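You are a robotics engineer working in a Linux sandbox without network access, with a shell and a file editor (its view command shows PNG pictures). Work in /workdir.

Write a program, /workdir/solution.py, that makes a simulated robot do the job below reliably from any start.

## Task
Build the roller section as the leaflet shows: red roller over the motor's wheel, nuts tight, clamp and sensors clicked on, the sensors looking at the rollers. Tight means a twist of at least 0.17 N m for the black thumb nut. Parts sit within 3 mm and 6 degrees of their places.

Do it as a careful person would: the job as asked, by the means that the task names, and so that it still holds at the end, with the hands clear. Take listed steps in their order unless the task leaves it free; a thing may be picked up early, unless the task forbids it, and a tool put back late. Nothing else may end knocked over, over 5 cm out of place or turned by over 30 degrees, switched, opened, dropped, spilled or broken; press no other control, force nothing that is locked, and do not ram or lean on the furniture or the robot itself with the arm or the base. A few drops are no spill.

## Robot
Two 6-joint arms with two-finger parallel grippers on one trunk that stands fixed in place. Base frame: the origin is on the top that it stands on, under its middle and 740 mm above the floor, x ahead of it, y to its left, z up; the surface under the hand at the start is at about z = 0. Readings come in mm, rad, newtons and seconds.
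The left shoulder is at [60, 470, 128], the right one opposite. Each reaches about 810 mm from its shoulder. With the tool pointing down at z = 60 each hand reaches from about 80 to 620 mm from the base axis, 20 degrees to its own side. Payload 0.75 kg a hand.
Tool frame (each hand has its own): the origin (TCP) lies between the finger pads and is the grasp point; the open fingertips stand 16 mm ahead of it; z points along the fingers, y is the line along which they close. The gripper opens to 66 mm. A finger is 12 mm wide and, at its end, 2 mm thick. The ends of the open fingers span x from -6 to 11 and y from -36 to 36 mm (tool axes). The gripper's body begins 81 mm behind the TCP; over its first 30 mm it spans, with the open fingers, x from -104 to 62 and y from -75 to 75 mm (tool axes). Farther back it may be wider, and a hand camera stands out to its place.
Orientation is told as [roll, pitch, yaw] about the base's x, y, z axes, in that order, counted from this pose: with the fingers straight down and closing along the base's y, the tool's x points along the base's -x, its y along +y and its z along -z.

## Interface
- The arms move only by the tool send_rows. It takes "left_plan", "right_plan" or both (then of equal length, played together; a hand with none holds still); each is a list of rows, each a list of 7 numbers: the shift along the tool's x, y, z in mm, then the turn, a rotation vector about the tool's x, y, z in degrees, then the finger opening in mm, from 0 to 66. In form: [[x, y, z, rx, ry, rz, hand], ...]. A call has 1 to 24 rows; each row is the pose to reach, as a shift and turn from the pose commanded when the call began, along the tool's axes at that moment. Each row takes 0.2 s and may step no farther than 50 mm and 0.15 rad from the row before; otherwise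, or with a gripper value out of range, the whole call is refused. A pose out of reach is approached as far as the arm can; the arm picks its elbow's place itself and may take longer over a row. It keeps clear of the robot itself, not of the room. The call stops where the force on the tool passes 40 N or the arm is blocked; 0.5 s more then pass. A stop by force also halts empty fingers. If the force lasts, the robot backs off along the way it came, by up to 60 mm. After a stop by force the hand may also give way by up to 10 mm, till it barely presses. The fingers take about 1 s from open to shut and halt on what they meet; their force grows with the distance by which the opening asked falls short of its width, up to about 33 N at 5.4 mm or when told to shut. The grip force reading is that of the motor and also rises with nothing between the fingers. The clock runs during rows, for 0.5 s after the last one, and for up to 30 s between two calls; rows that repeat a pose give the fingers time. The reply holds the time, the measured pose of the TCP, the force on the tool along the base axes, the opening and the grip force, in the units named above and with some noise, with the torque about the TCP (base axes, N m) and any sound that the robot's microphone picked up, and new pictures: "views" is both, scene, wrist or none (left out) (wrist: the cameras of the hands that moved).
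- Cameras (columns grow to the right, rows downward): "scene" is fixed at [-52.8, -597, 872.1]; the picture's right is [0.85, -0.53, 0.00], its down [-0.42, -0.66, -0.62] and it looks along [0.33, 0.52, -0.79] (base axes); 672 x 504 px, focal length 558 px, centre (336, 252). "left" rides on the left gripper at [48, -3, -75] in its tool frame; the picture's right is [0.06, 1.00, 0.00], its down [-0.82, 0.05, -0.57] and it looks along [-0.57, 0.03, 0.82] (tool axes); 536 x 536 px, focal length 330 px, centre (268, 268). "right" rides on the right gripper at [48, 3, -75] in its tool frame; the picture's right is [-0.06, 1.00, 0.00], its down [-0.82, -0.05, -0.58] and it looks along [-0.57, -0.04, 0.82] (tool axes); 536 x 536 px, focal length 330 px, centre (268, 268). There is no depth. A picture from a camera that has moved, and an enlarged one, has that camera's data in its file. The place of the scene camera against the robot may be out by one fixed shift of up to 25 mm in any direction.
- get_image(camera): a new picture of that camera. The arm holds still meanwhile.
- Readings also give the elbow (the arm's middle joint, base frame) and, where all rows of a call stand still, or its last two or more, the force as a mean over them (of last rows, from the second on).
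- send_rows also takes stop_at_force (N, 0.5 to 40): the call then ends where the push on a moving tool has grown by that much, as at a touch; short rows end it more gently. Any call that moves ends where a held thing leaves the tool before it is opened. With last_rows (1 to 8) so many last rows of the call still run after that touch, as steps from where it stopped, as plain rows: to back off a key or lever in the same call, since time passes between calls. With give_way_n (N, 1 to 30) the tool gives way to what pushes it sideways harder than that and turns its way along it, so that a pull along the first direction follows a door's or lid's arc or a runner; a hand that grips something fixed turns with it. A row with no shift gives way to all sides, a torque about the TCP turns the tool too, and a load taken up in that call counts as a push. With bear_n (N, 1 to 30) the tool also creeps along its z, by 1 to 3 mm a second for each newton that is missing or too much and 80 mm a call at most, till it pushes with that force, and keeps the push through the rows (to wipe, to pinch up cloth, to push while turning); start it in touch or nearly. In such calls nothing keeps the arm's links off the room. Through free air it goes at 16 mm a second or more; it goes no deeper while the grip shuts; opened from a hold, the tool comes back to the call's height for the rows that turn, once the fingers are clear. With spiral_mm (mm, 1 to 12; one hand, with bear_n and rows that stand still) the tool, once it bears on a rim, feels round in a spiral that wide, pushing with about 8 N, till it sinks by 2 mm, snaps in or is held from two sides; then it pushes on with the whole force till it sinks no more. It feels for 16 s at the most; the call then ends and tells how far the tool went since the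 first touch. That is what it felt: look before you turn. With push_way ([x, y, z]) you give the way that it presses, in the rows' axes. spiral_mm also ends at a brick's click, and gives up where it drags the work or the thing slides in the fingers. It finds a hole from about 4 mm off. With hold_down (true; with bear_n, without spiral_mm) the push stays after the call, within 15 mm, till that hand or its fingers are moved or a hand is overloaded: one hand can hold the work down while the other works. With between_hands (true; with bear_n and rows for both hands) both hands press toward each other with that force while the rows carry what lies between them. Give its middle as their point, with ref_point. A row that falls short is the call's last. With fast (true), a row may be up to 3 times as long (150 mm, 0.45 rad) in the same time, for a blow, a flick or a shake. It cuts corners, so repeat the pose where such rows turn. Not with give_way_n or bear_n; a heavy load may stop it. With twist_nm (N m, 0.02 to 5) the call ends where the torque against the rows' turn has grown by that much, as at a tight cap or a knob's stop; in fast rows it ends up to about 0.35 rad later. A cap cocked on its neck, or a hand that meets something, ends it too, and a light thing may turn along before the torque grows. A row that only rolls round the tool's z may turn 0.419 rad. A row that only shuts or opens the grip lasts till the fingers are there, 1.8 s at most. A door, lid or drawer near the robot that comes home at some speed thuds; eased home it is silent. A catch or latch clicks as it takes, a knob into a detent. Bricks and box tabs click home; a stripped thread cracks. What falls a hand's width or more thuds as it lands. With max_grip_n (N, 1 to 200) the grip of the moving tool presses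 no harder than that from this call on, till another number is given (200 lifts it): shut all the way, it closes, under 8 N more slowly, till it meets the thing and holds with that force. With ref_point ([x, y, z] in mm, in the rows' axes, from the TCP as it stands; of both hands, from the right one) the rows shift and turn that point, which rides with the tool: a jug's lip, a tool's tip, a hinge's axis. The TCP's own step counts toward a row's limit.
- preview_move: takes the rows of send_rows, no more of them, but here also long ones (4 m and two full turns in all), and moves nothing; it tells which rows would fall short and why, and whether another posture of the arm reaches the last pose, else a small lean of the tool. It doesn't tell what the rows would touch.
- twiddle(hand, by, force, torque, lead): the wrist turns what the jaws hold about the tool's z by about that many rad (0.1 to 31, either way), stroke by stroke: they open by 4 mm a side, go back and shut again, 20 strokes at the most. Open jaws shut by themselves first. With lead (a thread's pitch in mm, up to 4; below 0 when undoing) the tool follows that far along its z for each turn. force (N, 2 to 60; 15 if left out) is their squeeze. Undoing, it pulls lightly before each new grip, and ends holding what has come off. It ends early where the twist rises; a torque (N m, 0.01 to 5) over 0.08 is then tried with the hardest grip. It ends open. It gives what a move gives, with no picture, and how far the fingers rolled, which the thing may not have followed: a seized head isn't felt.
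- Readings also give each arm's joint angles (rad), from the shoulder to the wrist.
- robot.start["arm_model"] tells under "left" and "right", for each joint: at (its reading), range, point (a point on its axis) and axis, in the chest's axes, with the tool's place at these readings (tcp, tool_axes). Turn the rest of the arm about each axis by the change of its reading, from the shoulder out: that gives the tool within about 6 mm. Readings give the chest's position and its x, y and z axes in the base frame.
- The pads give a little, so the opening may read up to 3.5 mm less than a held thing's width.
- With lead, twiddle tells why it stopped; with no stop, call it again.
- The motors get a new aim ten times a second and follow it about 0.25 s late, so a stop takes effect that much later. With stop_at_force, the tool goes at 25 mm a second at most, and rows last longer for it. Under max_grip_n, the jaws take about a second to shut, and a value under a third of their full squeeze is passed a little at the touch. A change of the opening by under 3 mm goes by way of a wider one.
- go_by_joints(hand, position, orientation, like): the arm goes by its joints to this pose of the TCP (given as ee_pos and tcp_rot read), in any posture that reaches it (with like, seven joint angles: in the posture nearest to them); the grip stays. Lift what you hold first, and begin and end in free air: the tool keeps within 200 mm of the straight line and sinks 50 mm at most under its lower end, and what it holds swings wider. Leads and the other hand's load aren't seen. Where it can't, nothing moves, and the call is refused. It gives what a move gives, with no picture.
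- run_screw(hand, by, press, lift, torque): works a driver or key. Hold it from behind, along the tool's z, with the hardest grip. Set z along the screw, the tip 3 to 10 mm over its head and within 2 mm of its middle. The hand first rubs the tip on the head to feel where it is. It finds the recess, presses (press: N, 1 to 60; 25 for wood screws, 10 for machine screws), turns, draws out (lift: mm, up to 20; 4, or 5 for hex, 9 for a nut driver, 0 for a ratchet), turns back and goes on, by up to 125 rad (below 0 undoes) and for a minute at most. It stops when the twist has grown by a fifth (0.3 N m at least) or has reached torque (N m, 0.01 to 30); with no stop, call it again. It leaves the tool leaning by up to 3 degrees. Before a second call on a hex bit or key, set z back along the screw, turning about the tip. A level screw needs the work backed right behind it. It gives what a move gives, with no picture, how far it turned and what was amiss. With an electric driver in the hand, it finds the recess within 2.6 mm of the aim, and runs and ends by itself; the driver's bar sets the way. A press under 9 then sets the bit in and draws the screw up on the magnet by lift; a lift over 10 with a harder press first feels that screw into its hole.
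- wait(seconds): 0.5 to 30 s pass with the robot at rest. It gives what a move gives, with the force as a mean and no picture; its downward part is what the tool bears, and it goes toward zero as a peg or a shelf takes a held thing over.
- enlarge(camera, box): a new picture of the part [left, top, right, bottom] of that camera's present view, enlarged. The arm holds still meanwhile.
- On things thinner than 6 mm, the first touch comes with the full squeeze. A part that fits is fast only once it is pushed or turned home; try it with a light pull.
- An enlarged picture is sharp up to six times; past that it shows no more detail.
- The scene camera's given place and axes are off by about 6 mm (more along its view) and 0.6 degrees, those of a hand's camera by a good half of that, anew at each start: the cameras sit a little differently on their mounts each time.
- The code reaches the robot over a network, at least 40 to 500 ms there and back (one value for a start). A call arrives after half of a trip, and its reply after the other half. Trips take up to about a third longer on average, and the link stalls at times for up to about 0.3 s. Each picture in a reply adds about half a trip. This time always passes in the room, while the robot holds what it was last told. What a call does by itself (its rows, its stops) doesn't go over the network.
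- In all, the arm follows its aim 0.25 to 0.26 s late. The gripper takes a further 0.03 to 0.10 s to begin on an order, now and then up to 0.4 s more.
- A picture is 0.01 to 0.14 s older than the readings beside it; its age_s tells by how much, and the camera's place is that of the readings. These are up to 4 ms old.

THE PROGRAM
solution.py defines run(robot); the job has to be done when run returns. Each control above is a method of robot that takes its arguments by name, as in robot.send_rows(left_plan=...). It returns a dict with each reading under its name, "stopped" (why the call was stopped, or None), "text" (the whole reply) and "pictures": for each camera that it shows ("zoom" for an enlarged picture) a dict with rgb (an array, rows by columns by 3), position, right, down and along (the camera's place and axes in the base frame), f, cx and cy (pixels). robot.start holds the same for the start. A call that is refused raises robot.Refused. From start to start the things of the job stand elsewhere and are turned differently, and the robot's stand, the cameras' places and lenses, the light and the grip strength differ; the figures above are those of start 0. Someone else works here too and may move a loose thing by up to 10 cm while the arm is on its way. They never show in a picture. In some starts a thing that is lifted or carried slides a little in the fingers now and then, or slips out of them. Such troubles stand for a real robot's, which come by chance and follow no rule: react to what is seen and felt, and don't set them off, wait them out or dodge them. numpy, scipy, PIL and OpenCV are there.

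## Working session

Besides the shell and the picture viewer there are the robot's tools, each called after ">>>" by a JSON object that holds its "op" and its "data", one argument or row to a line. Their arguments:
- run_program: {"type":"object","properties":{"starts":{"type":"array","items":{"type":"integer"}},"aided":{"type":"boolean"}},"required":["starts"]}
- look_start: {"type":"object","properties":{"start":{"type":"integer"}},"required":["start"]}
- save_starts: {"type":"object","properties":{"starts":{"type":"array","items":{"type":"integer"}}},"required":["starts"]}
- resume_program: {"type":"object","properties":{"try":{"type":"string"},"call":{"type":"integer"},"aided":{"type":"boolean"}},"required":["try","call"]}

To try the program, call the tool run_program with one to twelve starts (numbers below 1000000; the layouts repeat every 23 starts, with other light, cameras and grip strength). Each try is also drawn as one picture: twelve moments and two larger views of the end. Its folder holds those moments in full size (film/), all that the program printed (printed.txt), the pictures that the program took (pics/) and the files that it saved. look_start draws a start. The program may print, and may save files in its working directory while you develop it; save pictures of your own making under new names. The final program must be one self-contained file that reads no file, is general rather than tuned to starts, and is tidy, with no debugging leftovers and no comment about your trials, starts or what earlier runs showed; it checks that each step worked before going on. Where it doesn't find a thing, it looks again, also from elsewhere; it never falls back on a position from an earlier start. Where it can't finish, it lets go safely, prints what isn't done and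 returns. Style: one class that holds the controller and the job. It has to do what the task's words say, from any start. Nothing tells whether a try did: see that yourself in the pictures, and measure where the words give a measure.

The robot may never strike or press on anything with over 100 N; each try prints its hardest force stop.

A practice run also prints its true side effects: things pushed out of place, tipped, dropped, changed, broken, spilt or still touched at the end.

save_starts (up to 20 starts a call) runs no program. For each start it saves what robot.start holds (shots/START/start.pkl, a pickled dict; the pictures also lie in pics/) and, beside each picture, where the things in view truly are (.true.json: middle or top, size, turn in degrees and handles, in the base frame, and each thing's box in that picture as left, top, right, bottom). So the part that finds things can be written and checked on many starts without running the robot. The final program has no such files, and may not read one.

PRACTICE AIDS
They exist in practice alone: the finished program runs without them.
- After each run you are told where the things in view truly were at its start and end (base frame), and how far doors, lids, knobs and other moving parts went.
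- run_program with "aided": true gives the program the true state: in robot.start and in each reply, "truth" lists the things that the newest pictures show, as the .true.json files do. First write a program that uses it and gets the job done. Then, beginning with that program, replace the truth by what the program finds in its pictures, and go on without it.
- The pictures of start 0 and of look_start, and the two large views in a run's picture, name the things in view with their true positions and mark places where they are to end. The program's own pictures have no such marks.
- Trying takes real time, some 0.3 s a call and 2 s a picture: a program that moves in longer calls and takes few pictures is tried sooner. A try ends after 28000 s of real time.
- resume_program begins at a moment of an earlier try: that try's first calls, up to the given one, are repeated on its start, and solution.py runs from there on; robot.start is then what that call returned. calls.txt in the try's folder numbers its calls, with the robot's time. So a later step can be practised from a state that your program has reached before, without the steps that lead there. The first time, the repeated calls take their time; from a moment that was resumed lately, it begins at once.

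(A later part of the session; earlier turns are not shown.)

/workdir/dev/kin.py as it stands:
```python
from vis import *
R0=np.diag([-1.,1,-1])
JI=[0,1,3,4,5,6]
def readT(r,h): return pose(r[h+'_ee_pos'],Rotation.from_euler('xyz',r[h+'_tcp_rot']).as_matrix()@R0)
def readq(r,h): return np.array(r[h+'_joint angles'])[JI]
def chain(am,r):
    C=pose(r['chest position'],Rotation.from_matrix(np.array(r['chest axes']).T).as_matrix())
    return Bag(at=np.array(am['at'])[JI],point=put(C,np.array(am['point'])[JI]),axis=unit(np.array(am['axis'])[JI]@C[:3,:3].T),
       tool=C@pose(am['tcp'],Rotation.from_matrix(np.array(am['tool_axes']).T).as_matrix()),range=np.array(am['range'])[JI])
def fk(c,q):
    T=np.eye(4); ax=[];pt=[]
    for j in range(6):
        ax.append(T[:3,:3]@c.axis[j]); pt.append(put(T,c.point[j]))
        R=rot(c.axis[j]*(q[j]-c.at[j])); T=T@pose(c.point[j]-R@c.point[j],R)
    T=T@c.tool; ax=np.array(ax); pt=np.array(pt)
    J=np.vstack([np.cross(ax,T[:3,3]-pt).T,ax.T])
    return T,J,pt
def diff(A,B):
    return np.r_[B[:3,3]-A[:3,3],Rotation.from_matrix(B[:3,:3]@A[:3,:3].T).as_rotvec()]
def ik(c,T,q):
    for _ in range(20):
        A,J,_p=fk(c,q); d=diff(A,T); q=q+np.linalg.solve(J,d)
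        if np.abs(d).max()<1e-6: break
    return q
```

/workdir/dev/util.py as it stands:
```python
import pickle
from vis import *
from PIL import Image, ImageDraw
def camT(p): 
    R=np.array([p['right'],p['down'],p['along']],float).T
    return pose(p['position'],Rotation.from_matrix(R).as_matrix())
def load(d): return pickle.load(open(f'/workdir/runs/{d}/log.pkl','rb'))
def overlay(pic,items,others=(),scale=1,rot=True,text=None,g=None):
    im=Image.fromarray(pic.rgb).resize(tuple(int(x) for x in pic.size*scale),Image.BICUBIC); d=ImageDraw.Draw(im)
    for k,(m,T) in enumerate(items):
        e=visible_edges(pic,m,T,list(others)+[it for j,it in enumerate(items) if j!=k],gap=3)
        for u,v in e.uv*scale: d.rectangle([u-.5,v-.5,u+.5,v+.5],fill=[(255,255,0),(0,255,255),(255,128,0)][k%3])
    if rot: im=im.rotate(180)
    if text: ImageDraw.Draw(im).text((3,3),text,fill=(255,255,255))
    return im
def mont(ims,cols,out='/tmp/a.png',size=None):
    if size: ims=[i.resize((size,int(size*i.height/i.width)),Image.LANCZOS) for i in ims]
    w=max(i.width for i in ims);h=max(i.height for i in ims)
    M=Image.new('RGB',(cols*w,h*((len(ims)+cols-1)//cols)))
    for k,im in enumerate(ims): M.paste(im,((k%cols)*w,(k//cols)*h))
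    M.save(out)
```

```bash
cd /workdir/dev; cat t7.py; python t7.py 2>&1 | tail -30; cat ../solution.py; python -c "
import pickle
S=pickle.load(open('/workdir/shots/0/start.pkl','rb'))
print(S['arm_model']['left']); print(S.keys())"
```

```text
from util import *
from kin import *
from scipy.optimize import least_squares
np.set_printoptions(suppress=True,linewidth=200,precision=2)
for d in ('007_start0','007_start3','007_start8'):
  O=pickle.load(open(f'fit_{d}.pkl','rb')); am=pickle.load(open(f'../runs/{d}/arm.pkl','rb'))
  D={}
  for h in ('left','right'):
    S=[o for o in O if o['hand']==h and o['tag']=='rand' and o['sup']>.65]
    c=chain(am[h],S[0]['read'])
    E=np.array([diff(fk(c,readq(o['read'],h))[0],readT(o['read'],h)) for o in S])
    M=inv(readT(S[0]['read'],h))@S[0]['C']
    print(d,h,'fk err',E[:,:3].std(0),E[:,:3].mean(0),np.degrees(E[:,3:]).std(0),'mount',six(M)[:3],np.degrees(six(M)[3:]))
    D[h]=[]
    for o in S:
        A=readT(o['read'],h); q=ik(c,A,readq(o['read'],h)); T,J,pt=fk(c,q)
        # gravity torques (unit: N m) for a rough mass model
        ms=[(pt[1]+pt[2])/2,(pt[2]+pt[4])/2,pt[4]*.5+T[:3,3]*.5]; w=[0.8,0.8,0.9]; first=[1,2,5]
        tau=np.array([sum(np.dot(J[3:,j],np.cross(m_-pt[j],[0,0,-9.81*w_]))/1000 for m_,w_,f_ in zip(ms,w,first) if j<=f_ or (f_==2 and j==3)) for j in range(6)])
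        D[h].append((q,tau,inv(o['T']),M))
    D[h+'c']=c
  for mode in (0,1,2):
    def res(x):
        W=flat(x[0],x[1],13,x[2]); out=[]
        for k,h in enumerate(('left','right')):
            p=x[3+k*20:23+k*20]
            for q,tau,Cp,M in D[h]:
                qq=q+p[:6]+(mode>0)*np.r_[0,p[12]*tau[1],p[13]*tau[2],p[14]*tau[3],p[15]*tau[4],0]+(mode>1)*np.r_[0,0,0,p[16]*np.tanh(tau[3]/.03),p[17]*np.tanh(tau[4]/.03),0]
                e=diff(fk(D[h+'c'],qq)[0]@M@step(p[6:12]),W@Cp); out.append(np.r_[e[:3],np.degrees(e[3:])*3])
        out=np.concatenate(out)
        pri=np.tile(np.r_[[.04]*6,[3]*3,[.01]*3,[.02]*8],2)
        return np.r_[out,x[3:]/pri*.5]
    x=np.zeros(43); x[:3]=305,40,-90
    r=least_squares(res,x,x_scale='jac'); x=r.x
    e=r.fun[:-40].reshape(-1,6)
    print(' mode',mode,'plate',x[:3],'rms',e[:,:3].std(0),e[:,3:].std(0)/3)
    for k in (0,1):
        p=x[3+k*20:23+k*20]; print('    off',np.degrees(p[:6]),'cam',p[6:9],np.degrees(p[9:12]),'compl',np.degrees(p[12:18]))
    off [ 0.38  0.2  -0.29 -1.71  0.88  3.37] cam [-1.52 -0.27  1.61] [-0.46 -0.04 -0.23] compl [ 0.  0.  0. -0. -0.  0.]
    off [ 1.13  0.62  0.19 -1.41 -1.58 -2.66] cam [ 4.09 -2.22 -0.71] [-0.01  0.08 -0.3 ] compl [0. 0. 0. 0. 0. 0.]
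 mode 1 plate [306.89  42.18 -89.52] rms [0.46 0.34 0.56] [0.12 0.15 0.14]
    off [ 0.19  1.1  -0.58 -1.71  0.75  3.09] cam [-1.42  0.7   0.25] [-0.48 -0.05 -0.22] compl [-0.07  0.01 -0.35 -0.53  0.   -0.  ]
    off [ 0.92  1.09 -1.44 -1.41 -1.72 -2.76] cam [ 4.05 -1.46 -1.77] [ 0.01  0.07 -0.31] compl [-0.04  0.41 -1.06 -0.58  0.    0.  ]
 mode 2 plate [306.88  42.16 -89.52] rms [0.47 0.34 0.56] [0.12 0.15 0.14]
    off [ 0.19  1.1  -0.56 -1.72  0.75  3.09] cam [-1.44  0.69  0.26] [-0.48 -0.06 -0.22] compl [-0.07  0.01 -0.09 -0.94 -0.03  0.06]
    off [ 0.92  1.09 -1.31 -1.41 -1.74 -2.76] cam [ 4.03 -1.46 -1.77] [ 0.01  0.06 -0.31] compl [-0.04  0.38 -0.5  -1.05 -0.07  0.07]
007_start3 left fk err [0.29 0.14 0.25] [-0.06 -0.27 -0.09] [0.05 0.05 0.05] mount [ 46.71  -3.24 -75.19] [-27.82 -26.36  83.53]
007_start3 right fk err [0.29 0.17 0.29] [-0.05 -0.26 -0.03] [0.06 0.06 0.06] mount [ 47.86   2.8  -74.8 ] [-27.03 -28.69  90.24]
 mode 0 plate [307.62  37.3  -90.17] rms [0.41 0.35 0.39] [0.09 0.15 0.1 ]
    off [ 0.07  0.27 -0.08  0.77 -1.26  1.85] cam [-3.13  0.77  8.93] [0.07 0.23 0.13] compl [ 0.  0. -0. -0.  0.  0.]
    off [-0.21 -0.03  0.43 -0.76 -0.11  1.92] cam [-0.32 -6.64  6.22] [-0.08 -0.08  0.1 ] compl [0. 0. 0. 0. 0. 0.]
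 mode 1 plate [309.55  37.05 -90.23] rms [0.37 0.34 0.3 ] [0.08 0.13 0.11]
    off [-0.11  1.04 -0.97  0.77 -1.37  1.63] cam [-3.07  1.65  7.67] [0.07 0.21 0.14] compl [-0.06  0.18 -0.94 -0.26 -0.   -0.  ]
    off [-0.41  0.48 -0.6  -0.77 -0.23  1.79] cam [-0.3  -5.94  5.29] [-0.07 -0.07  0.1 ] compl [-0.04  0.26 -0.11 -0.63  0.    0.  ]
 mode 2 plate [309.62  37.01 -90.24] rms [0.37 0.34 0.3 ] [0.08 0.13 0.11]
    off [-0.11  1.07 -0.99  0.77 -1.37  1.61] cam [-3.09  1.71  7.61] [0.07 0.21 0.14] compl [-0.06  0.18 -0.27 -0.29 -0.07  0.  ]
    off [-0.42  0.48 -0.55 -0.77 -0.23  1.79] cam [-0.3  -5.94  5.3 ] [-0.07 -0.07  0.1 ] compl [-0.04  0.24 -0.05 -0.87 -0.01  0.04]
007_start8 left fk err [0.3  0.28 0.32] [ 0.22 -0.1  -0.17] [0.06 0.05 0.06] mount [ 48.36  -4.21 -74.75] [-27.87 -26.35  83.68]
007_start8 right fk err [0.27 0.23 0.34] [ 0.26 -0.13 -0.25] [0.07 0.05 0.05] mount [ 47.8    3.64 -74.67] [-26.72 -28.61  90.35]
 mode 0 plate [310.5  -10.06 -89.75] rms [0.47 0.43 0.61] [0.14 0.15 0.07]
    off [-0.62 -0.01  0.66  1.26 -1.72  1.2 ] cam [ 1.89 -0.78  0.13] [-0.3   0.11 -0.08] compl [-0.  0. -0. -0. -0.  0.]
    off [-0.42 -0.27  0.69  1.04 -2.04 -1.52] cam [-3.24 -3.29 -6.43] [0.22 0.35 0.25] compl [0. 0. 0. 0. 0. 0.]
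 mode 1 plate [311.74 -11.01 -89.9 ] rms [0.42 0.41 0.47] [0.11 0.13 0.08]
    off [-0.69  0.88 -3.37  1.25 -1.91  0.98] cam [ 1.89  0.37 -1.49] [-0.27  0.11 -0.07] compl [-0.07  1.01 -0.93 -0.99  0.    0.  ]
    off [-0.59 -0.39  0.35  1.04 -2.04 -1.53] cam [-3.24 -3.34 -6.35] [0.21 0.35 0.26] compl [ 0.01  0.11  0.19 -0.27  0.    0.  ]
 mode 2 plate [311.83 -11.05 -89.91] rms [0.43 0.41 0.47] [0.11 0.12 0.08]
    off [-0.7   0.92 -3.38  1.26 -1.91  0.97] cam [ 1.87  0.44 -1.55] [-0.28  0.1  -0.08] compl [-0.07  1.01  0.01 -1.23 -0.1   0.03]
    off [-0.6  -0.39  0.36  1.04 -2.04 -1.53] cam [-3.24 -3.33 -6.34] [0.21 0.35 0.26] compl [ 0.01  0.1   0.02 -0.39  0.02  0.02]
import sys; sys.path.insert(0,'/workdir/dev')
from ex import *
from kin import *
def run(robot):
    E=Ex(robot); h='left'; L=[]
    c=chain(robot.start['arm_model'][h],robot.start)
    E.move('right',[280,-420,200],Rof([0,0,0]))
    E.gj(h,[300,130,130],[0,0,-1.57]); cmd=pose([300,130,130],Rof([0,0,-1.57]))
    q0=ik(c,cmd,readq(E.r,h))
    def note(tag,qc): L.append((tag,E.r['t'],qc.copy(),ik(c,readT(E.r,h),q0),readq(E.r,h),np.r_[E.r[h+'_ft_force'],E.r[h+'_wrist_torque']]))
    note('gj',q0)
    def go(qs,tag):
        nonlocal cmd
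        Ts=[fk(c,q)[0] for q in qs]
        rows=[list(six(inv(cmd)@T)*np.r_[1,1,1,[180/np.pi]*3])+[66] for T in Ts]
        E.rows(h,rows); cmd=Ts[-1]; note(tag,qs[-1])
    for k in range(8):
        E.upd(robot.wait(seconds=1.0)); note('wait',q0)
    for j in range(6):
        for a in (2,4,6,8,10,13,16,14,12,10,8,6,4,2,0,-3,-6,-9,-12,-16,-12,-8,-4,0):
            q=q0.copy(); q[j]+=a*0.001*(1.5 if j>2 else 1); go([q],'j%d'%j)
    for k in range(4):
        E.upd(robot.wait(seconds=3.0)); note('wait',q0)
    rng=np.random.default_rng(0)
    for k in range(30):
        s=rng.choice([-1,1],6)
        go([q0-s*0.03,q0-s*0.03,q0-s*0.015,q0],'app'+''.join('+' if x>0 else '-' for x in s))
    pickle.dump(L,open('fr.pkl','wb'))
{'at': [0.93846, 0.44593, 0.0, 0.991, -0.00035, 1.72212, 0.9327], 'range': [[-3.05433, 3.05433], [-1.81514, 1.22173], [0.0, 0.0], [0.03491, 3.10669], [-3.05433, 3.05433], [-1.8326, 2.19911], [-3.05433, 3.05433]], 'point': [[60.0, 470.0, -48.0], [60.0, 470.0, 0.0], [60.0, 470.0, 0.0], [168.2, 322.3, 245.0], [285.4, 162.4, 271.7], [344.0, 82.5, 285.1], [342.9, 84.0, 180.3]], 'axis': [[0.0, 0.0, -1.0], [0.8066, 0.591, 0.0], [0.0, 0.0, 0.0], [0.8066, 0.591, 0.0], [-0.5858, 0.7994, -0.1334], [0.8066, 0.5911, 0.0003], [0.0101, -0.0142, 0.9998]], 'slides': [False, False, False, False, False, False, False], 'tcp': [342.0, 85.3, 85.3], 'tool_axes': [[-0.9999, 0.0049, 0.0094], [0.005, 0.9999, 0.0142], [-0.0093, 0.0142, -0.9999]]}
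dict_keys(['stopped', 'text', 't', 'left_ee_pos', 'left_tcp_rot', 'left_ft_force', 'left_wrist_torque', 'left_width', 'left_finger_force', 'left_joint angles', 'left_elbow', 'right_ee_pos', 'right_tcp_rot', 'right_ft_force', 'right_wrist_torque', 'right_width', 'right_finger_force', 'right_joint angles', 'right_elbow', 'chest position', 'chest axes', 'pictures', 'arm_model'])
```

```bash
cd /workdir/dev; cat > t10.py <<'E'
from util import *
from kin import *
np.set_printoptions(suppress=True,linewidth=200,precision=2)
for st in (0,3):
    L=pickle.load(open(f'../runs/008_start{st}/fr.pkl','rb')); S=pickle.load(open(f'/workdir/shots/{st}/start.pkl','rb'))
    c=chain(S['arm_model']['left'],S)
    E=np.array([l[3]-l[2] for l in L])*1000
    tau=np.array([fk(c,l[3])[1].T@np.r_[l[5][:3]/1000,l[5][3:]] for l in L])
    for j in range(6):
        k,b=np.polyfit(E[:,j],tau[:,j],1); print(st,j,'K %.1f  zero at %.1f  resid %.3f Nm = %.2f mrad'%(k*1000,-b/k,np.std(tau[:,j]-k*E[:,j]-b),np.std(tau[:,j]-k*E[:,j]-b)/abs(k)))
    A=[(np.array([1 if ch=='+' else -1 for ch in l[0][3:]]),e) for l,e in zip(L,E) if l[0].startswith('app')]
    s=np.array([a[0] for a in A]); e=np.array([a[1] for a in A])
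    for j in range(6):
        k,b=np.polyfit(s[:,j],e[:,j],1); print('   app',j,'band %.1f centre %.1f resid %.2f'%(-k,b,np.std(e[:,j]-k*s[:,j]-b)))
    if st==0:
        for j in range(6):
            print(j,np.array([(l[2][j]-L[0][2][j],l[3][j]-L[0][2][j]) for l in L if l[0]=='j%d'%j]).T.round(4)*1000)
E
python t10.py
```

```text
0 0 K 30.2  zero at -0.3  resid 0.208 Nm = 6.87 mrad
0 1 K 56.6  zero at 14.4  resid 0.648 Nm = 11.44 mrad
0 2 K 236.0  zero at 7.1  resid 1.351 Nm = 5.72 mrad
0 3 K 15.3  zero at -2.3  resid 0.122 Nm = 7.95 mrad
0 4 K 4.1  zero at 82.9  resid 0.980 Nm = 241.73 mrad
0 5 K 2.8  zero at 0.3  resid 0.027 Nm = 9.72 mrad
   app 0 band 1.8 centre 0.7 resid 2.00
   app 1 band 13.1 centre 18.0 resid 1.71
   app 2 band 8.0 centre 6.5 resid 3.15
   app 3 band 3.5 centre -1.4 resid 1.86
   app 4 band 4.9 centre 0.6 resid 2.99
   app 5 band 3.3 centre 1.0 resid 3.20
0 [[  2.    4.    6.    8.   10.   13.   16.   14.   12.   10.    8.    6.    4.    2.    0.   -3.   -6.   -9.  -12.  -16.  -12.   -8.   -4.    0. ]
 [ -0.2   2.7   4.5   8.1  10.5  11.7  17.8  17.2  16.   14.7  13.1  10.4   9.    5.3   3.2   0.6  -1.7  -3.4  -7.6 -11.2 -11.2  -9.1  -6.7  -3. ]]
1 [[  2.    4.    6.    8.   10.   13.   16.   14.   12.   10.    8.    6.    4.    2.    0.   -3.   -6.   -9.  -12.  -16.  -12.   -8.   -4.    0. ]
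 [ 17.7  17.6  17.6  17.5  16.7  16.5  17.9  17.8  18.7  18.6  19.   18.5  18.7  19.   18.9  18.4  18.1  17.4  17.   15.8  13.8  13.2  13.9  13.7]]
2 [[  2.    4.    6.    8.   10.   13.   16.   14.   12.   10.    8.    6.    4.    2.    0.   -3.   -6.   -9.  -12.  -16.  -12.   -8.   -4.    0. ]
 [  6.9   7.7  15.3  14.9  15.5  19.3  25.   25.1  25.1  24.5  20.1  15.6  13.1  12.6  11.7   8.    5.    1.7  -5.8  -6.2  -6.5  -6.3  -2.1   0.2]]
3 [[  3.    6.    9.   12.   15.   19.5  24.   21.   18.   15.   12.    9.    6.    3.    0.   -4.5  -9.  -13.5 -18.  -24.  -18.  -12.   -6.    0. ]
 [ -0.7   2.2   1.   11.3  11.3  11.3  21.4  22.6  18.3  18.3  18.2  13.7   8.7   3.6   3.6  -0.2  -5.4  -9.1 -13.7 -18.2 -21.  -21.  -12.1  -7.1]]
4 [[  3.    6.    9.   12.   15.   19.5  24.   21.   18.   15.   12.    9.    6.    3.    0.   -4.5  -9.  -13.5 -18.  -24.  -18.  -12.   -6.    0. ]
 [  5.6   6.    5.9  11.1  11.1  12.3  20.   21.1  21.6  17.1  17.3  15.6  11.2  11.3   6.4  -0.4  -4.1  -5.   -8.8 -17.9 -21.1 -17.1  -9.2  -1.6]]
5 [[  3.    6.    9.   12.   15.   19.5  24.   21.   18.   15.   12.    9.    6.    3.    0.   -4.5  -9.  -13.5 -18.  -24.  -18.  -12.   -6.    0. ]
 [  0.8   6.3   6.3  11.6  11.6  14.5  16.2  18.1  20.   20.1  19.3  13.9  13.9   8.5   8.5   1.6  -3.3  -9.8  -9.8 -16.7 -16.7 -12.2  -8.2  -2.9]]
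3 0 K 24.9  zero at 1.0  resid 0.213 Nm = 8.55 mrad
3 1 K 55.6  zero at 14.7  resid 0.792 Nm = 14.25 mrad
3 2 K 224.6  zero at 7.4  resid 1.434 Nm = 6.39 mrad
3 3 K 11.7  zero at -2.4  resid 0.128 Nm = 10.95 mrad
3 4 K 21.9  zero at 17.4  resid 1.055 Nm = 48.22 mrad
3 5 K 1.6  zero at -2.1  resid 0.029 Nm = 18.37 mrad
   app 0 band 2.0 centre 1.5 resid 2.36
   app 1 band 12.7 centre 18.0 resid 3.38
   app 2 band 9.0 centre 8.0 resid 5.21
   app 3 band 3.5 centre -2.1 resid 1.49
   app 4 band 3.5 centre -1.3 resid 3.80
   app 5 band 2.8 centre 1.4 resid 2.41
```

```bash
cd /workdir/dev; cat > t11.py <<'E'
from util import *
from kin import *
np.set_printoptions(suppress=True,linewidth=200,precision=1)
st=0
L=pickle.load(open(f'../runs/008_start{st}/fr.pkl','rb')); S=pickle.load(open(f'/workdir/shots/{st}/start.pkl','rb'))
c=chain(S['arm_model']['left'],S); q0=L[0][2]; T0=fk(c,q0)[0]
for i,l in enumerate(L):
    if l[0] in('j0','j3') or l[0] in('wait','gj') and i%3==0 or l[0].startswith('app') and i%2==0:
        print('%-9s %6.1f'%(l[0],l[1]),'cmd %5.1f'%(((l[2]-q0)*1000).sum()),' '.join('%6.1f'%x for x in (l[3]-q0)*1000),'|',' '.join('%5.1f'%x for x in diff(T0,fk(c,l[3])[0])[:3]),'|',' '.join('%5.1f'%x for x in l[5][:3]))
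E
python t11.py
```

```text
gj           4.2 cmd   0.0   -1.8   29.3   -0.3   -0.1    2.6    4.5 |   0.3   0.9 -12.1 |   7.4 -11.4  -1.1
wait         9.2 cmd   0.0   -1.6   26.0    3.2   -0.1    2.5    4.7 |  -0.3   1.6 -11.7 |   5.8  -9.2   0.0
wait        14.2 cmd   0.0   -1.1   23.1    5.6   -1.2    0.9    4.4 |  -0.5   1.9 -11.2 |   6.4  -7.8  -0.4
j0          18.4 cmd   2.0   -0.2   22.3    5.4   -1.2    1.9    5.4 |  -0.9   1.8 -10.8 |   6.5  -9.6  -0.1
j0          19.3 cmd   4.0    2.7   22.2    6.3   -0.6    0.4    4.0 |  -1.9   1.0 -11.0 |   4.9  -6.5  -1.2
j0          20.3 cmd   6.0    4.5   21.3    7.8   -0.6   -0.3    3.9 |  -2.7   0.8 -11.1 |   3.5  -5.2  -0.6
j0          21.1 cmd   8.0    8.1   21.7    6.3   -0.6    0.9    4.4 |  -3.8  -0.2 -10.8 |   0.4  -0.5  -3.1
j0          22.0 cmd  10.0   10.5   22.4    4.9   -0.6    1.5    4.9 |  -4.5  -1.0 -10.7 |   3.4  -5.7  -0.6
j0          22.9 cmd  13.0   11.7   21.8    5.8   -0.1    0.4    3.9 |  -5.0  -1.3 -10.7 |  -0.1  -0.7  -2.3
j0          23.8 cmd  16.0   17.8   21.4    5.4   -2.9    1.8    5.7 |  -6.7  -2.3 -10.4 |   2.1  -3.4  -1.8
j0          24.6 cmd  14.0   17.2   20.2    6.7   -1.8    0.0    2.9 |  -6.7  -2.3 -10.3 |   0.1  -1.9  -2.9
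j0          25.5 cmd  12.0   16.0   20.5    5.9   -1.8    0.5    1.6 |  -6.2  -2.1 -10.2 |   1.2  -3.4  -2.4
j0          26.4 cmd  10.0   14.7   19.5    6.6   -1.7    0.7    4.3 |  -5.9  -1.6 -10.0 |   2.7  -3.5   0.2
j0          27.2 cmd   8.0   13.1   19.4    6.8   -1.8    0.7    3.8 |  -5.4  -1.2 -10.0 |   2.4  -3.8  -0.2
j0          28.1 cmd   6.0   10.4   19.3    7.3   -1.8    0.3    3.0 |  -4.5  -0.5 -10.1 |   2.2  -3.6  -0.8
j0          28.9 cmd   4.0    9.0   19.3    7.0   -1.8    0.6    3.6 |  -4.0  -0.2 -10.0 |   2.5  -3.1  -0.6
j0          29.8 cmd   2.0    5.3   19.6    5.1   -1.8    2.2    0.9 |  -2.6   0.5  -9.6 |   3.3  -4.0  -1.0
j0          30.7 cmd   0.0    3.2   19.1    6.6   -1.9    1.2   -1.2 |  -2.0   1.2  -9.8 |   2.3  -3.5  -0.4
j0          31.5 cmd  -3.0    0.6   20.2    4.5   -1.9    2.1    0.2 |  -0.9   1.5  -9.7 |   2.2  -3.9  -1.7
j0          32.4 cmd  -6.0   -1.7   18.8    6.6   -1.8    1.4    1.9 |  -0.4   2.4  -9.7 |   2.0  -3.2  -1.0
j0          33.2 cmd  -9.0   -3.4   18.8    6.3   -1.8    1.8    2.2 |   0.2   2.8  -9.6 |   2.3  -4.2  -1.0
j0          34.1 cmd -12.0   -7.6   18.5    5.6   -1.2    1.9    0.9 |   1.6   3.6  -9.3 |   3.8  -5.1   0.0
j0          35.0 cmd -16.0  -11.2   17.0    8.5   -2.3   -1.4    1.6 |   2.9   4.7  -9.5 |   4.6  -6.6   2.8
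j0          35.9 cmd -12.0  -11.2   17.0    8.5   -2.3   -1.4    2.6 |   2.9   4.7  -9.5 |   3.2  -3.8  -0.4
j0          36.7 cmd  -8.0   -9.1   17.1    8.7   -2.3   -1.7    4.6 |   2.2   4.2  -9.6 |   5.5  -7.0   0.9
j0          37.6 cmd  -4.0   -6.7   18.7    6.1   -2.3   -0.7    4.0 |   1.7   3.2  -9.5 |   5.4  -8.4   2.0
j0          38.4 cmd   0.0   -3.0   16.8    9.1   -2.3   -1.8    3.7 |   0.1   2.8  -9.6 |  -0.6   1.1  -2.4
j3          80.9 cmd   3.0   -0.0   14.5   -0.7   -0.7    2.9    1.2 |  -0.1   0.4  -5.8 |   2.0  -0.4   1.2
j3          81.9 cmd   6.0   -0.6   14.0    0.3    2.2    1.9   -0.1 |  -0.4   0.3  -5.9 |   1.1  -1.8   1.8
j3          82.8 cmd   9.0   -0.0   14.7   -0.1    1.0    3.1    0.8 |  -0.5   0.4  -6.1 |   0.2  -1.9   1.3
j3          83.6 cmd  12.0   -0.2   13.4    2.2   11.3    1.9   -2.1 |  -2.3  -0.4  -6.2 |   3.1  -4.1   2.9
j3          84.5 cmd  15.0    0.0   13.3    2.7   11.3    1.5   -1.9 |  -2.4  -0.4  -6.3 |   1.3  -1.1   1.3
j3          85.3 cmd  19.5    0.0   13.4    2.9   11.3    1.2   -1.9 |  -2.4  -0.4  -6.4 |  -0.3   0.4   0.9
j3          86.3 cmd  24.0    0.5   14.7    0.5   21.4    4.2   -0.1 |  -4.1  -1.7  -6.2 |   0.8  -0.2   0.6
j3          87.1 cmd  21.0    0.1   14.1    2.1   22.6    1.6   -0.8 |  -4.1  -1.8  -6.4 |   3.2  -4.6   3.1
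j3          88.0 cmd  18.0    0.4   14.2    2.1   18.3    2.1    0.7 |  -3.6  -1.3  -6.5 |   1.9  -3.3   1.9
j3          88.9 cmd  15.0   -0.3   14.4    3.0   18.3    1.1   -0.0 |  -3.4  -1.1  -6.8 |   0.4  -0.3   0.9
j3          89.7 cmd  12.0   -0.6   14.3    3.1   18.2    1.1   -0.4 |  -3.3  -1.0  -6.8 |   0.7  -2.6   1.1
j3          90.6 cmd   9.0   -0.6   13.2    4.9   13.7   -0.4   -0.2 |  -2.7  -0.3  -6.9 |   1.1  -1.6   0.5
j3          91.4 cmd   6.0   -0.3   14.6    3.3    8.7    1.5    0.5 |  -2.0   0.1  -7.0 |  -0.8   1.2  -2.2
j3          92.3 cmd   3.0   -0.5   14.9    3.2    3.6    1.4    1.7 |  -1.1   0.7  -7.1 |  -1.1   1.5  -1.8
j3          93.2 cmd   0.0   -0.5   14.8    3.0    3.6    1.7    1.7 |  -1.1   0.7  -7.0 |  -0.3   1.2  -0.6
j3          94.0 cmd  -4.5   -0.4   14.1    3.2   -0.2    2.1    0.8 |  -0.6   1.2  -6.8 |   0.3  -0.2   0.0
j3          94.9 cmd  -9.0   -0.5   13.9    3.6   -5.4    2.1   -0.0 |   0.2   1.9  -6.8 |  -1.5   2.1  -1.4
j3          95.7 cmd -13.5   -0.5   14.1    4.0   -9.1    1.4    0.9 |   0.8   2.3  -7.0 |   0.2   0.6   0.5
j3          96.6 cmd -18.0   -0.1   13.7    4.6  -13.7    0.5    2.5 |   1.4   2.7  -7.0 |  -0.3   1.6  -0.3
j3          97.5 cmd -24.0   -0.6   14.2    3.9  -18.2    1.3   -3.9 |   2.3   3.3  -7.0 |   0.7  -1.6   0.6
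j3          98.3 cmd -18.0   -0.1   14.1    4.1  -21.0    1.7   -0.7 |   2.5   3.6  -7.0 |   2.0  -4.5   1.6
j3          99.2 cmd -12.0   -0.1   14.2    4.3  -21.0    1.4   -0.7 |   2.5   3.6  -7.1 |   2.7  -1.7   2.2
j3         100.0 cmd  -6.0   -1.1   14.8    3.7  -12.1    1.4   -1.9 |   1.5   2.7  -7.2 |   3.0  -3.5   1.0
j3         100.9 cmd   0.0    0.1   13.8    5.5   -7.1   -0.9   -1.0 |   0.3   1.9  -7.3 |   2.7  -3.8   2.2
wait       146.2 cmd   0.0    2.2   15.2    4.4   -3.2    0.2   -2.9 |  -1.0   0.9  -7.6 |   0.1  -0.5  -0.1
wait       157.2 cmd   0.0    2.1   15.1    5.3   -3.2   -0.5   -3.0 |  -1.0   1.0  -7.8 |  -0.2  -0.2   0.3
app---+++  160.1 cmd   0.0   -0.1   32.1   13.7   -2.9   -2.3   -4.9 |  -1.6   3.3 -17.2 |   1.2  -1.9  -6.1
app++-++-  163.1 cmd   0.0    1.8    7.3   11.1   -8.1   -1.8    8.9 |  -0.9   2.7  -6.2 |  -5.6   8.0  -2.1
app+--+-+  166.0 cmd   0.0    1.0   27.5   17.5   -6.1    3.4    2.1 |  -2.7   5.2 -16.3 |   1.8  -1.0  -4.3
app---+++  168.9 cmd   0.0    3.8   30.4   13.4   -5.2   -2.0   -0.4 |  -2.5   2.6 -16.4 |  -0.1  -1.7  -5.8
app++-+++  172.0 cmd   0.0   -0.9    3.0   16.5   -5.0   -5.8   -0.5 |  -0.9   3.6  -6.0 |  -5.5   7.8  -2.2
app++++--  174.9 cmd   0.0    0.8    3.9   -0.8   -5.3    4.3    8.2 |   0.2   0.9  -1.4 |  -0.4  -1.5   3.7
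app+-++--  177.8 cmd   0.0   -0.3   34.1   -7.6   -6.3   11.9    4.6 |   0.9   1.1 -12.0 |   8.4 -11.2   0.2
app-+--++  180.8 cmd   0.0    4.5    3.6   14.9   -0.6   -5.5    1.7 |  -3.2   1.5  -5.8 |  -6.1   8.5  -2.3
app--++--  183.8 cmd   0.0    3.2   34.0   -4.3   -4.4    6.3    8.6 |  -0.5  -0.1 -12.9 |   7.9 -11.1   0.1
app+++-+-  186.8 cmd   0.0   -3.6    6.6   -4.6    8.3   -1.2   -2.8 |   0.8  -1.3  -1.4 |   1.2  -0.6   3.2
app+++-++  189.8 cmd   0.0   -4.9    3.7    0.2    2.9   -4.4   -8.7 |   1.7   0.2  -1.6 |   1.1  -0.2   3.4
app+-++++  192.7 cmd   0.0    0.5   31.9   -1.2   -7.4   -5.2   -3.3 |   1.7  -0.3 -13.0 |   8.1 -10.5  -1.2
app--++-+  195.6 cmd   0.0    1.5   30.7    2.0   -4.9    3.3   -4.9 |  -0.5   1.3 -13.3 |   6.7  -9.9  -1.2
app---+-+  198.6 cmd   0.0    4.9   32.4    8.8   -4.2    7.5   -4.4 |  -3.4   2.7 -15.9 |   1.4  -1.0  -4.8
app++---+  201.7 cmd   0.0    1.3    3.9   16.0    3.3    3.2   -3.5 |  -3.9   3.5  -6.2 |  -5.5   8.2  -1.0
```

```bash
cd /workdir/dev; python -c "
from util import *
ims=[]
for s in range(0,23):
    S=pickle.load(open(f'/workdir/shots/{s}/start.pkl','rb'))
    ims.append(Image.fromarray(np.asarray(S['pictures']['right' if s%2 else 'left']['rgb'])).rotate(180))
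mont(ims,6,'/tmp/a.png',size=330)
"
```

```text
(no output)
```

View /tmp/a.png

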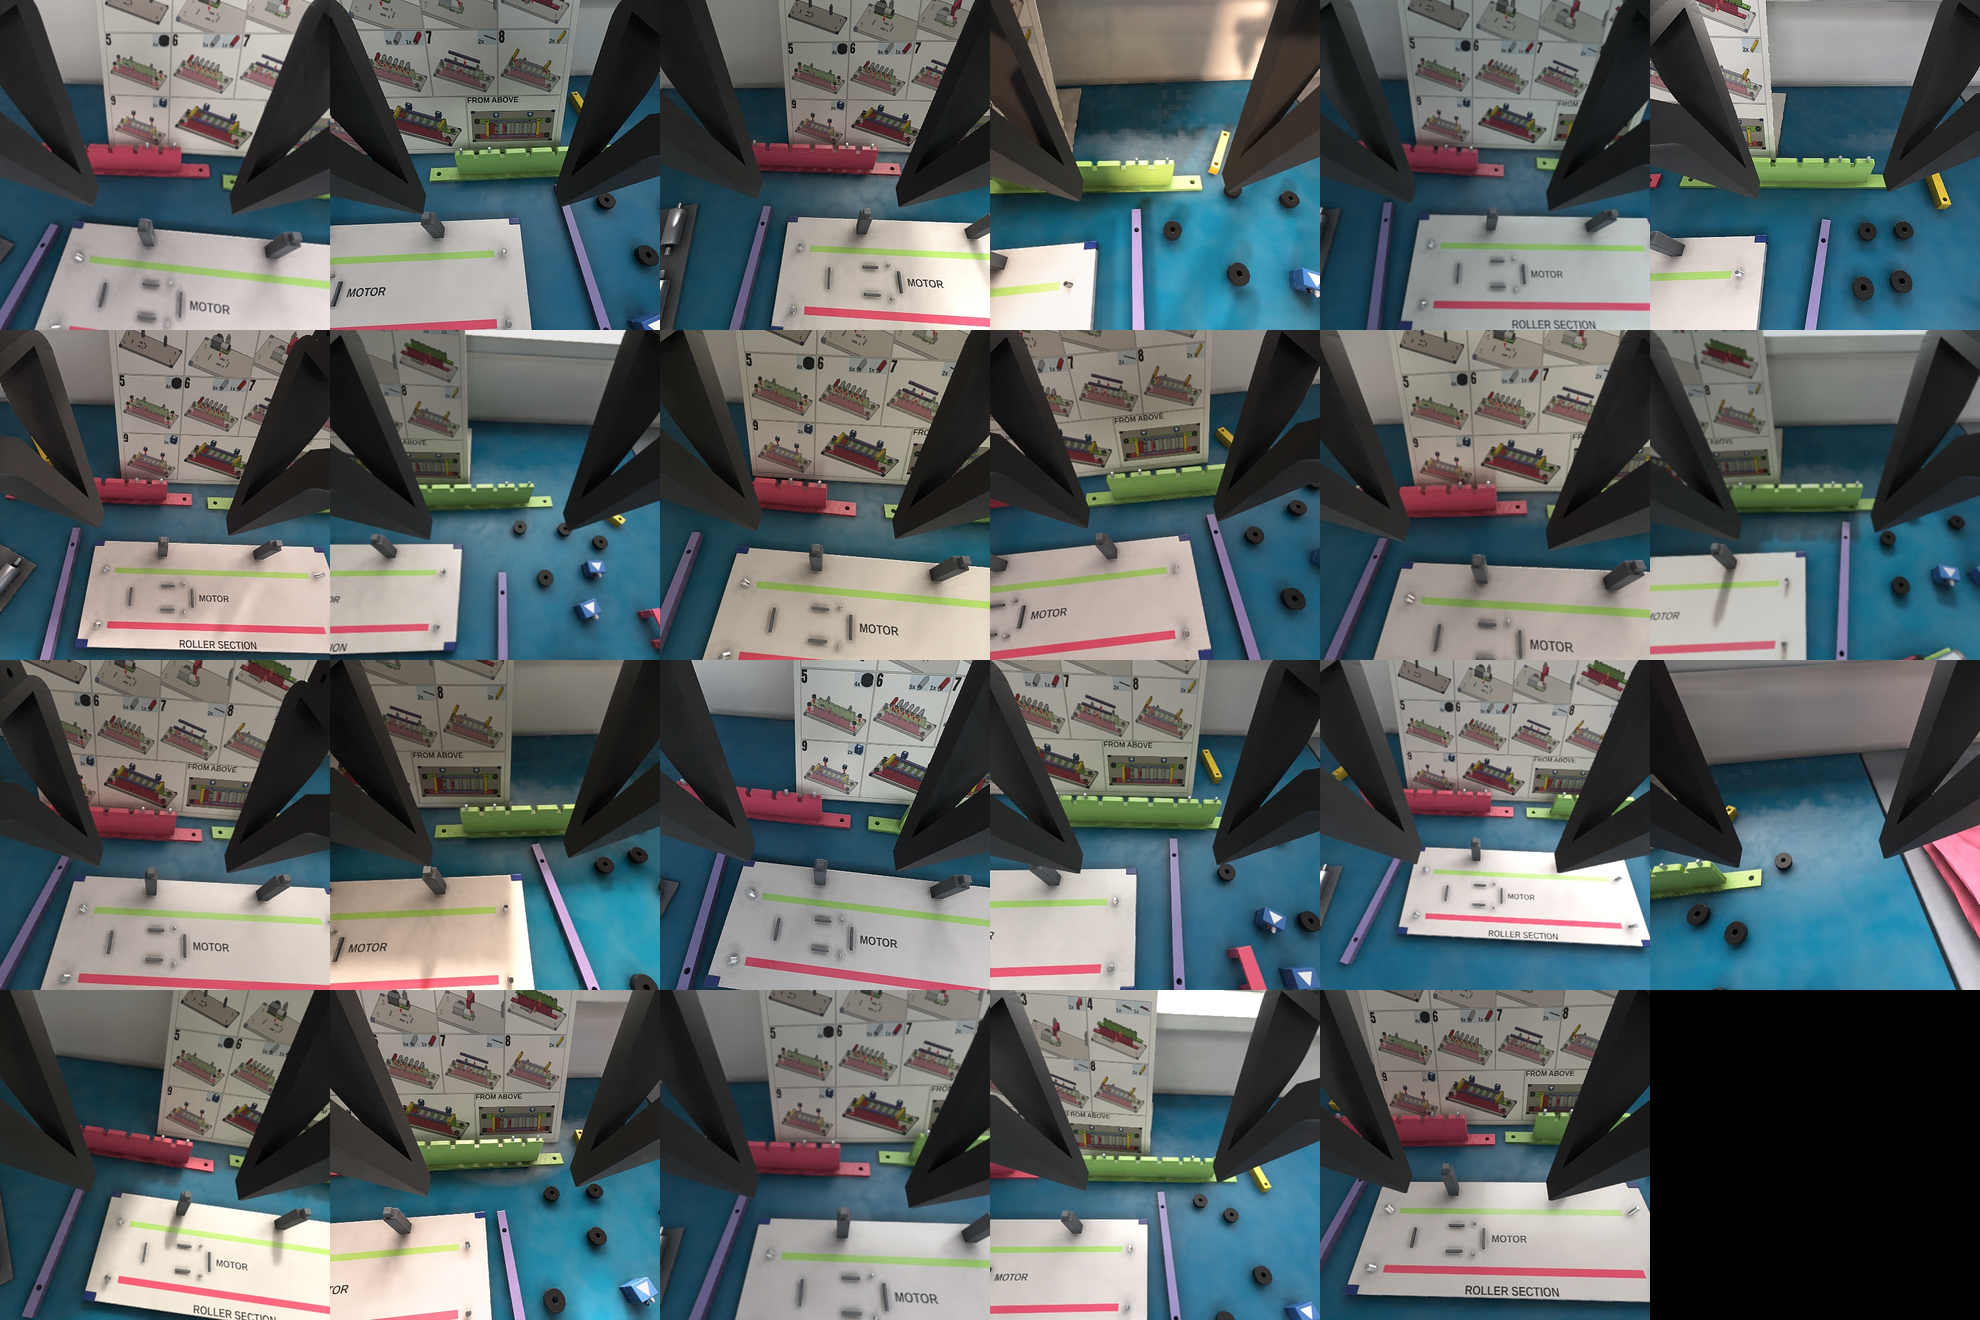

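```bash
cd /workdir/dev; python -c "
from util import *
L=load('006_start0')
ims=[Image.fromarray(np.asarray(L[i]['pic']['rgb'])).rotate(180) for i in [58,59,60,62,64,66,67,69,33,35,41,47]]
mont(ims,4,'/tmp/a.png',size=460)
"; cat bundle.py
```

```text
from util import *
from mods import *
import time
def bundle(make,P,views,free,sig=1.5,iters=5,others=lambda v:(),cov0=spread(1.0,0.4),focal=False,verbose=True):
    """views: list of Bag(pics,T). refines P (dict) and v.T"""
    P=dict(P); P00=dict(P); fs=0.
    for it in range(iters):
        m=shape(make(P)); mp={}
        for k in free:
            Q=dict(P); Q[k]+=0.01; mp[k]=shape(make(Q),m.counts)
        n=len(free)+1; H=np.zeros((n,n)); b=np.zeros(n); res=[]
        for v in views:
            r=fit(v.pics,m,v.T,cov0,others(v)); v.T=r.T; v.sup=r.support
            g=gather(v.pics,m,v.T,others(v),spread(0.8 if it<2 else .3,0.1),20)
            if g is None: continue
            Jp=[]
            for e in g.parts:
                eye=inv(v.T)[:3,3]; J=np.zeros((len(e.uv),n))
                for j,k in enumerate(free):
                    pts=outline_points(mp[k],eye)[0]
                    if len(pts)!=len(outline_points(m,eye)[0]): continue
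                    J[:,j]=((pts[e.index]-e.points)/0.01*e.slopes[:,:3]).sum(1)
                J[:,-1]=((e.uv-e.picture.centre)*e.across).sum(1)*0.01
                Jp.append(J)
            Jp=np.vstack(Jp)
            tol=g.blur*np.geomspace(6,1.5,iters)[it]
            bel=g.quality*np.exp(-.5*(g.offset/tol[:,None])**2); tot=bel.sum(1)
            k=bel.argmax(1); miss=g.offset[np.arange(len(k)),k]
            w=tot/(tot+.15)/g.blur**2*0.2
            A=np.c_[Jp,g.slopes]; N=A.T@(A*w[:,None]); y=A.T@(w*miss)
            N[n:,n:]+=np.linalg.inv(spread(5,3))
            K=N[:n,n:]@np.linalg.inv(N[n:,n:])
            H+=N[:n,:n]-K@N[n:,:n]; b+=y[:n]-K@y[n:]
            res.append(np.sqrt((w*miss**2).sum()/w.sum()))
        pri=np.r_[np.full(n-1,1/sig**2),1e-2 if focal else 1e8]
        C=np.linalg.inv(H+np.diag(pri)); d=C@(b-pri*np.r_[[P[k]-P00[k] for k in free],0])
        for j,k in enumerate(free): P[k]+=d[j]
        if focal:
            fs+=d[-1]
            for v in views:
                for p in v.pics: p.f*=1+0.01*d[-1]
        if verbose: print(it,'rms',np.round(np.mean(res),2),'support',np.round([v.sup for v in views],2),'focal%',round(fs,2))
    print(' '.join(f'{k}={P[k]:.2f}±{np.sqrt(C[j,j]):.2f}' for j,k in enumerate(free)), 'f±',np.sqrt(C[-1,-1]).round(2))
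    return P
def groups(L):
    G=[]
    for e in L:
        if e['tag'].endswith('_z') or e['tag'].endswith('_t'): G[-1].pics.append(as_picture(e['pic']))
        else: G.append(Bag(tag=e['tag'],hand=e['hand'],read=e['read'],C=camT(e['pic']),pics=[as_picture(e['pic'])]))
    return G
def allviews(): return groups(load('005_start0'))+groups(load('006_start0'))
```

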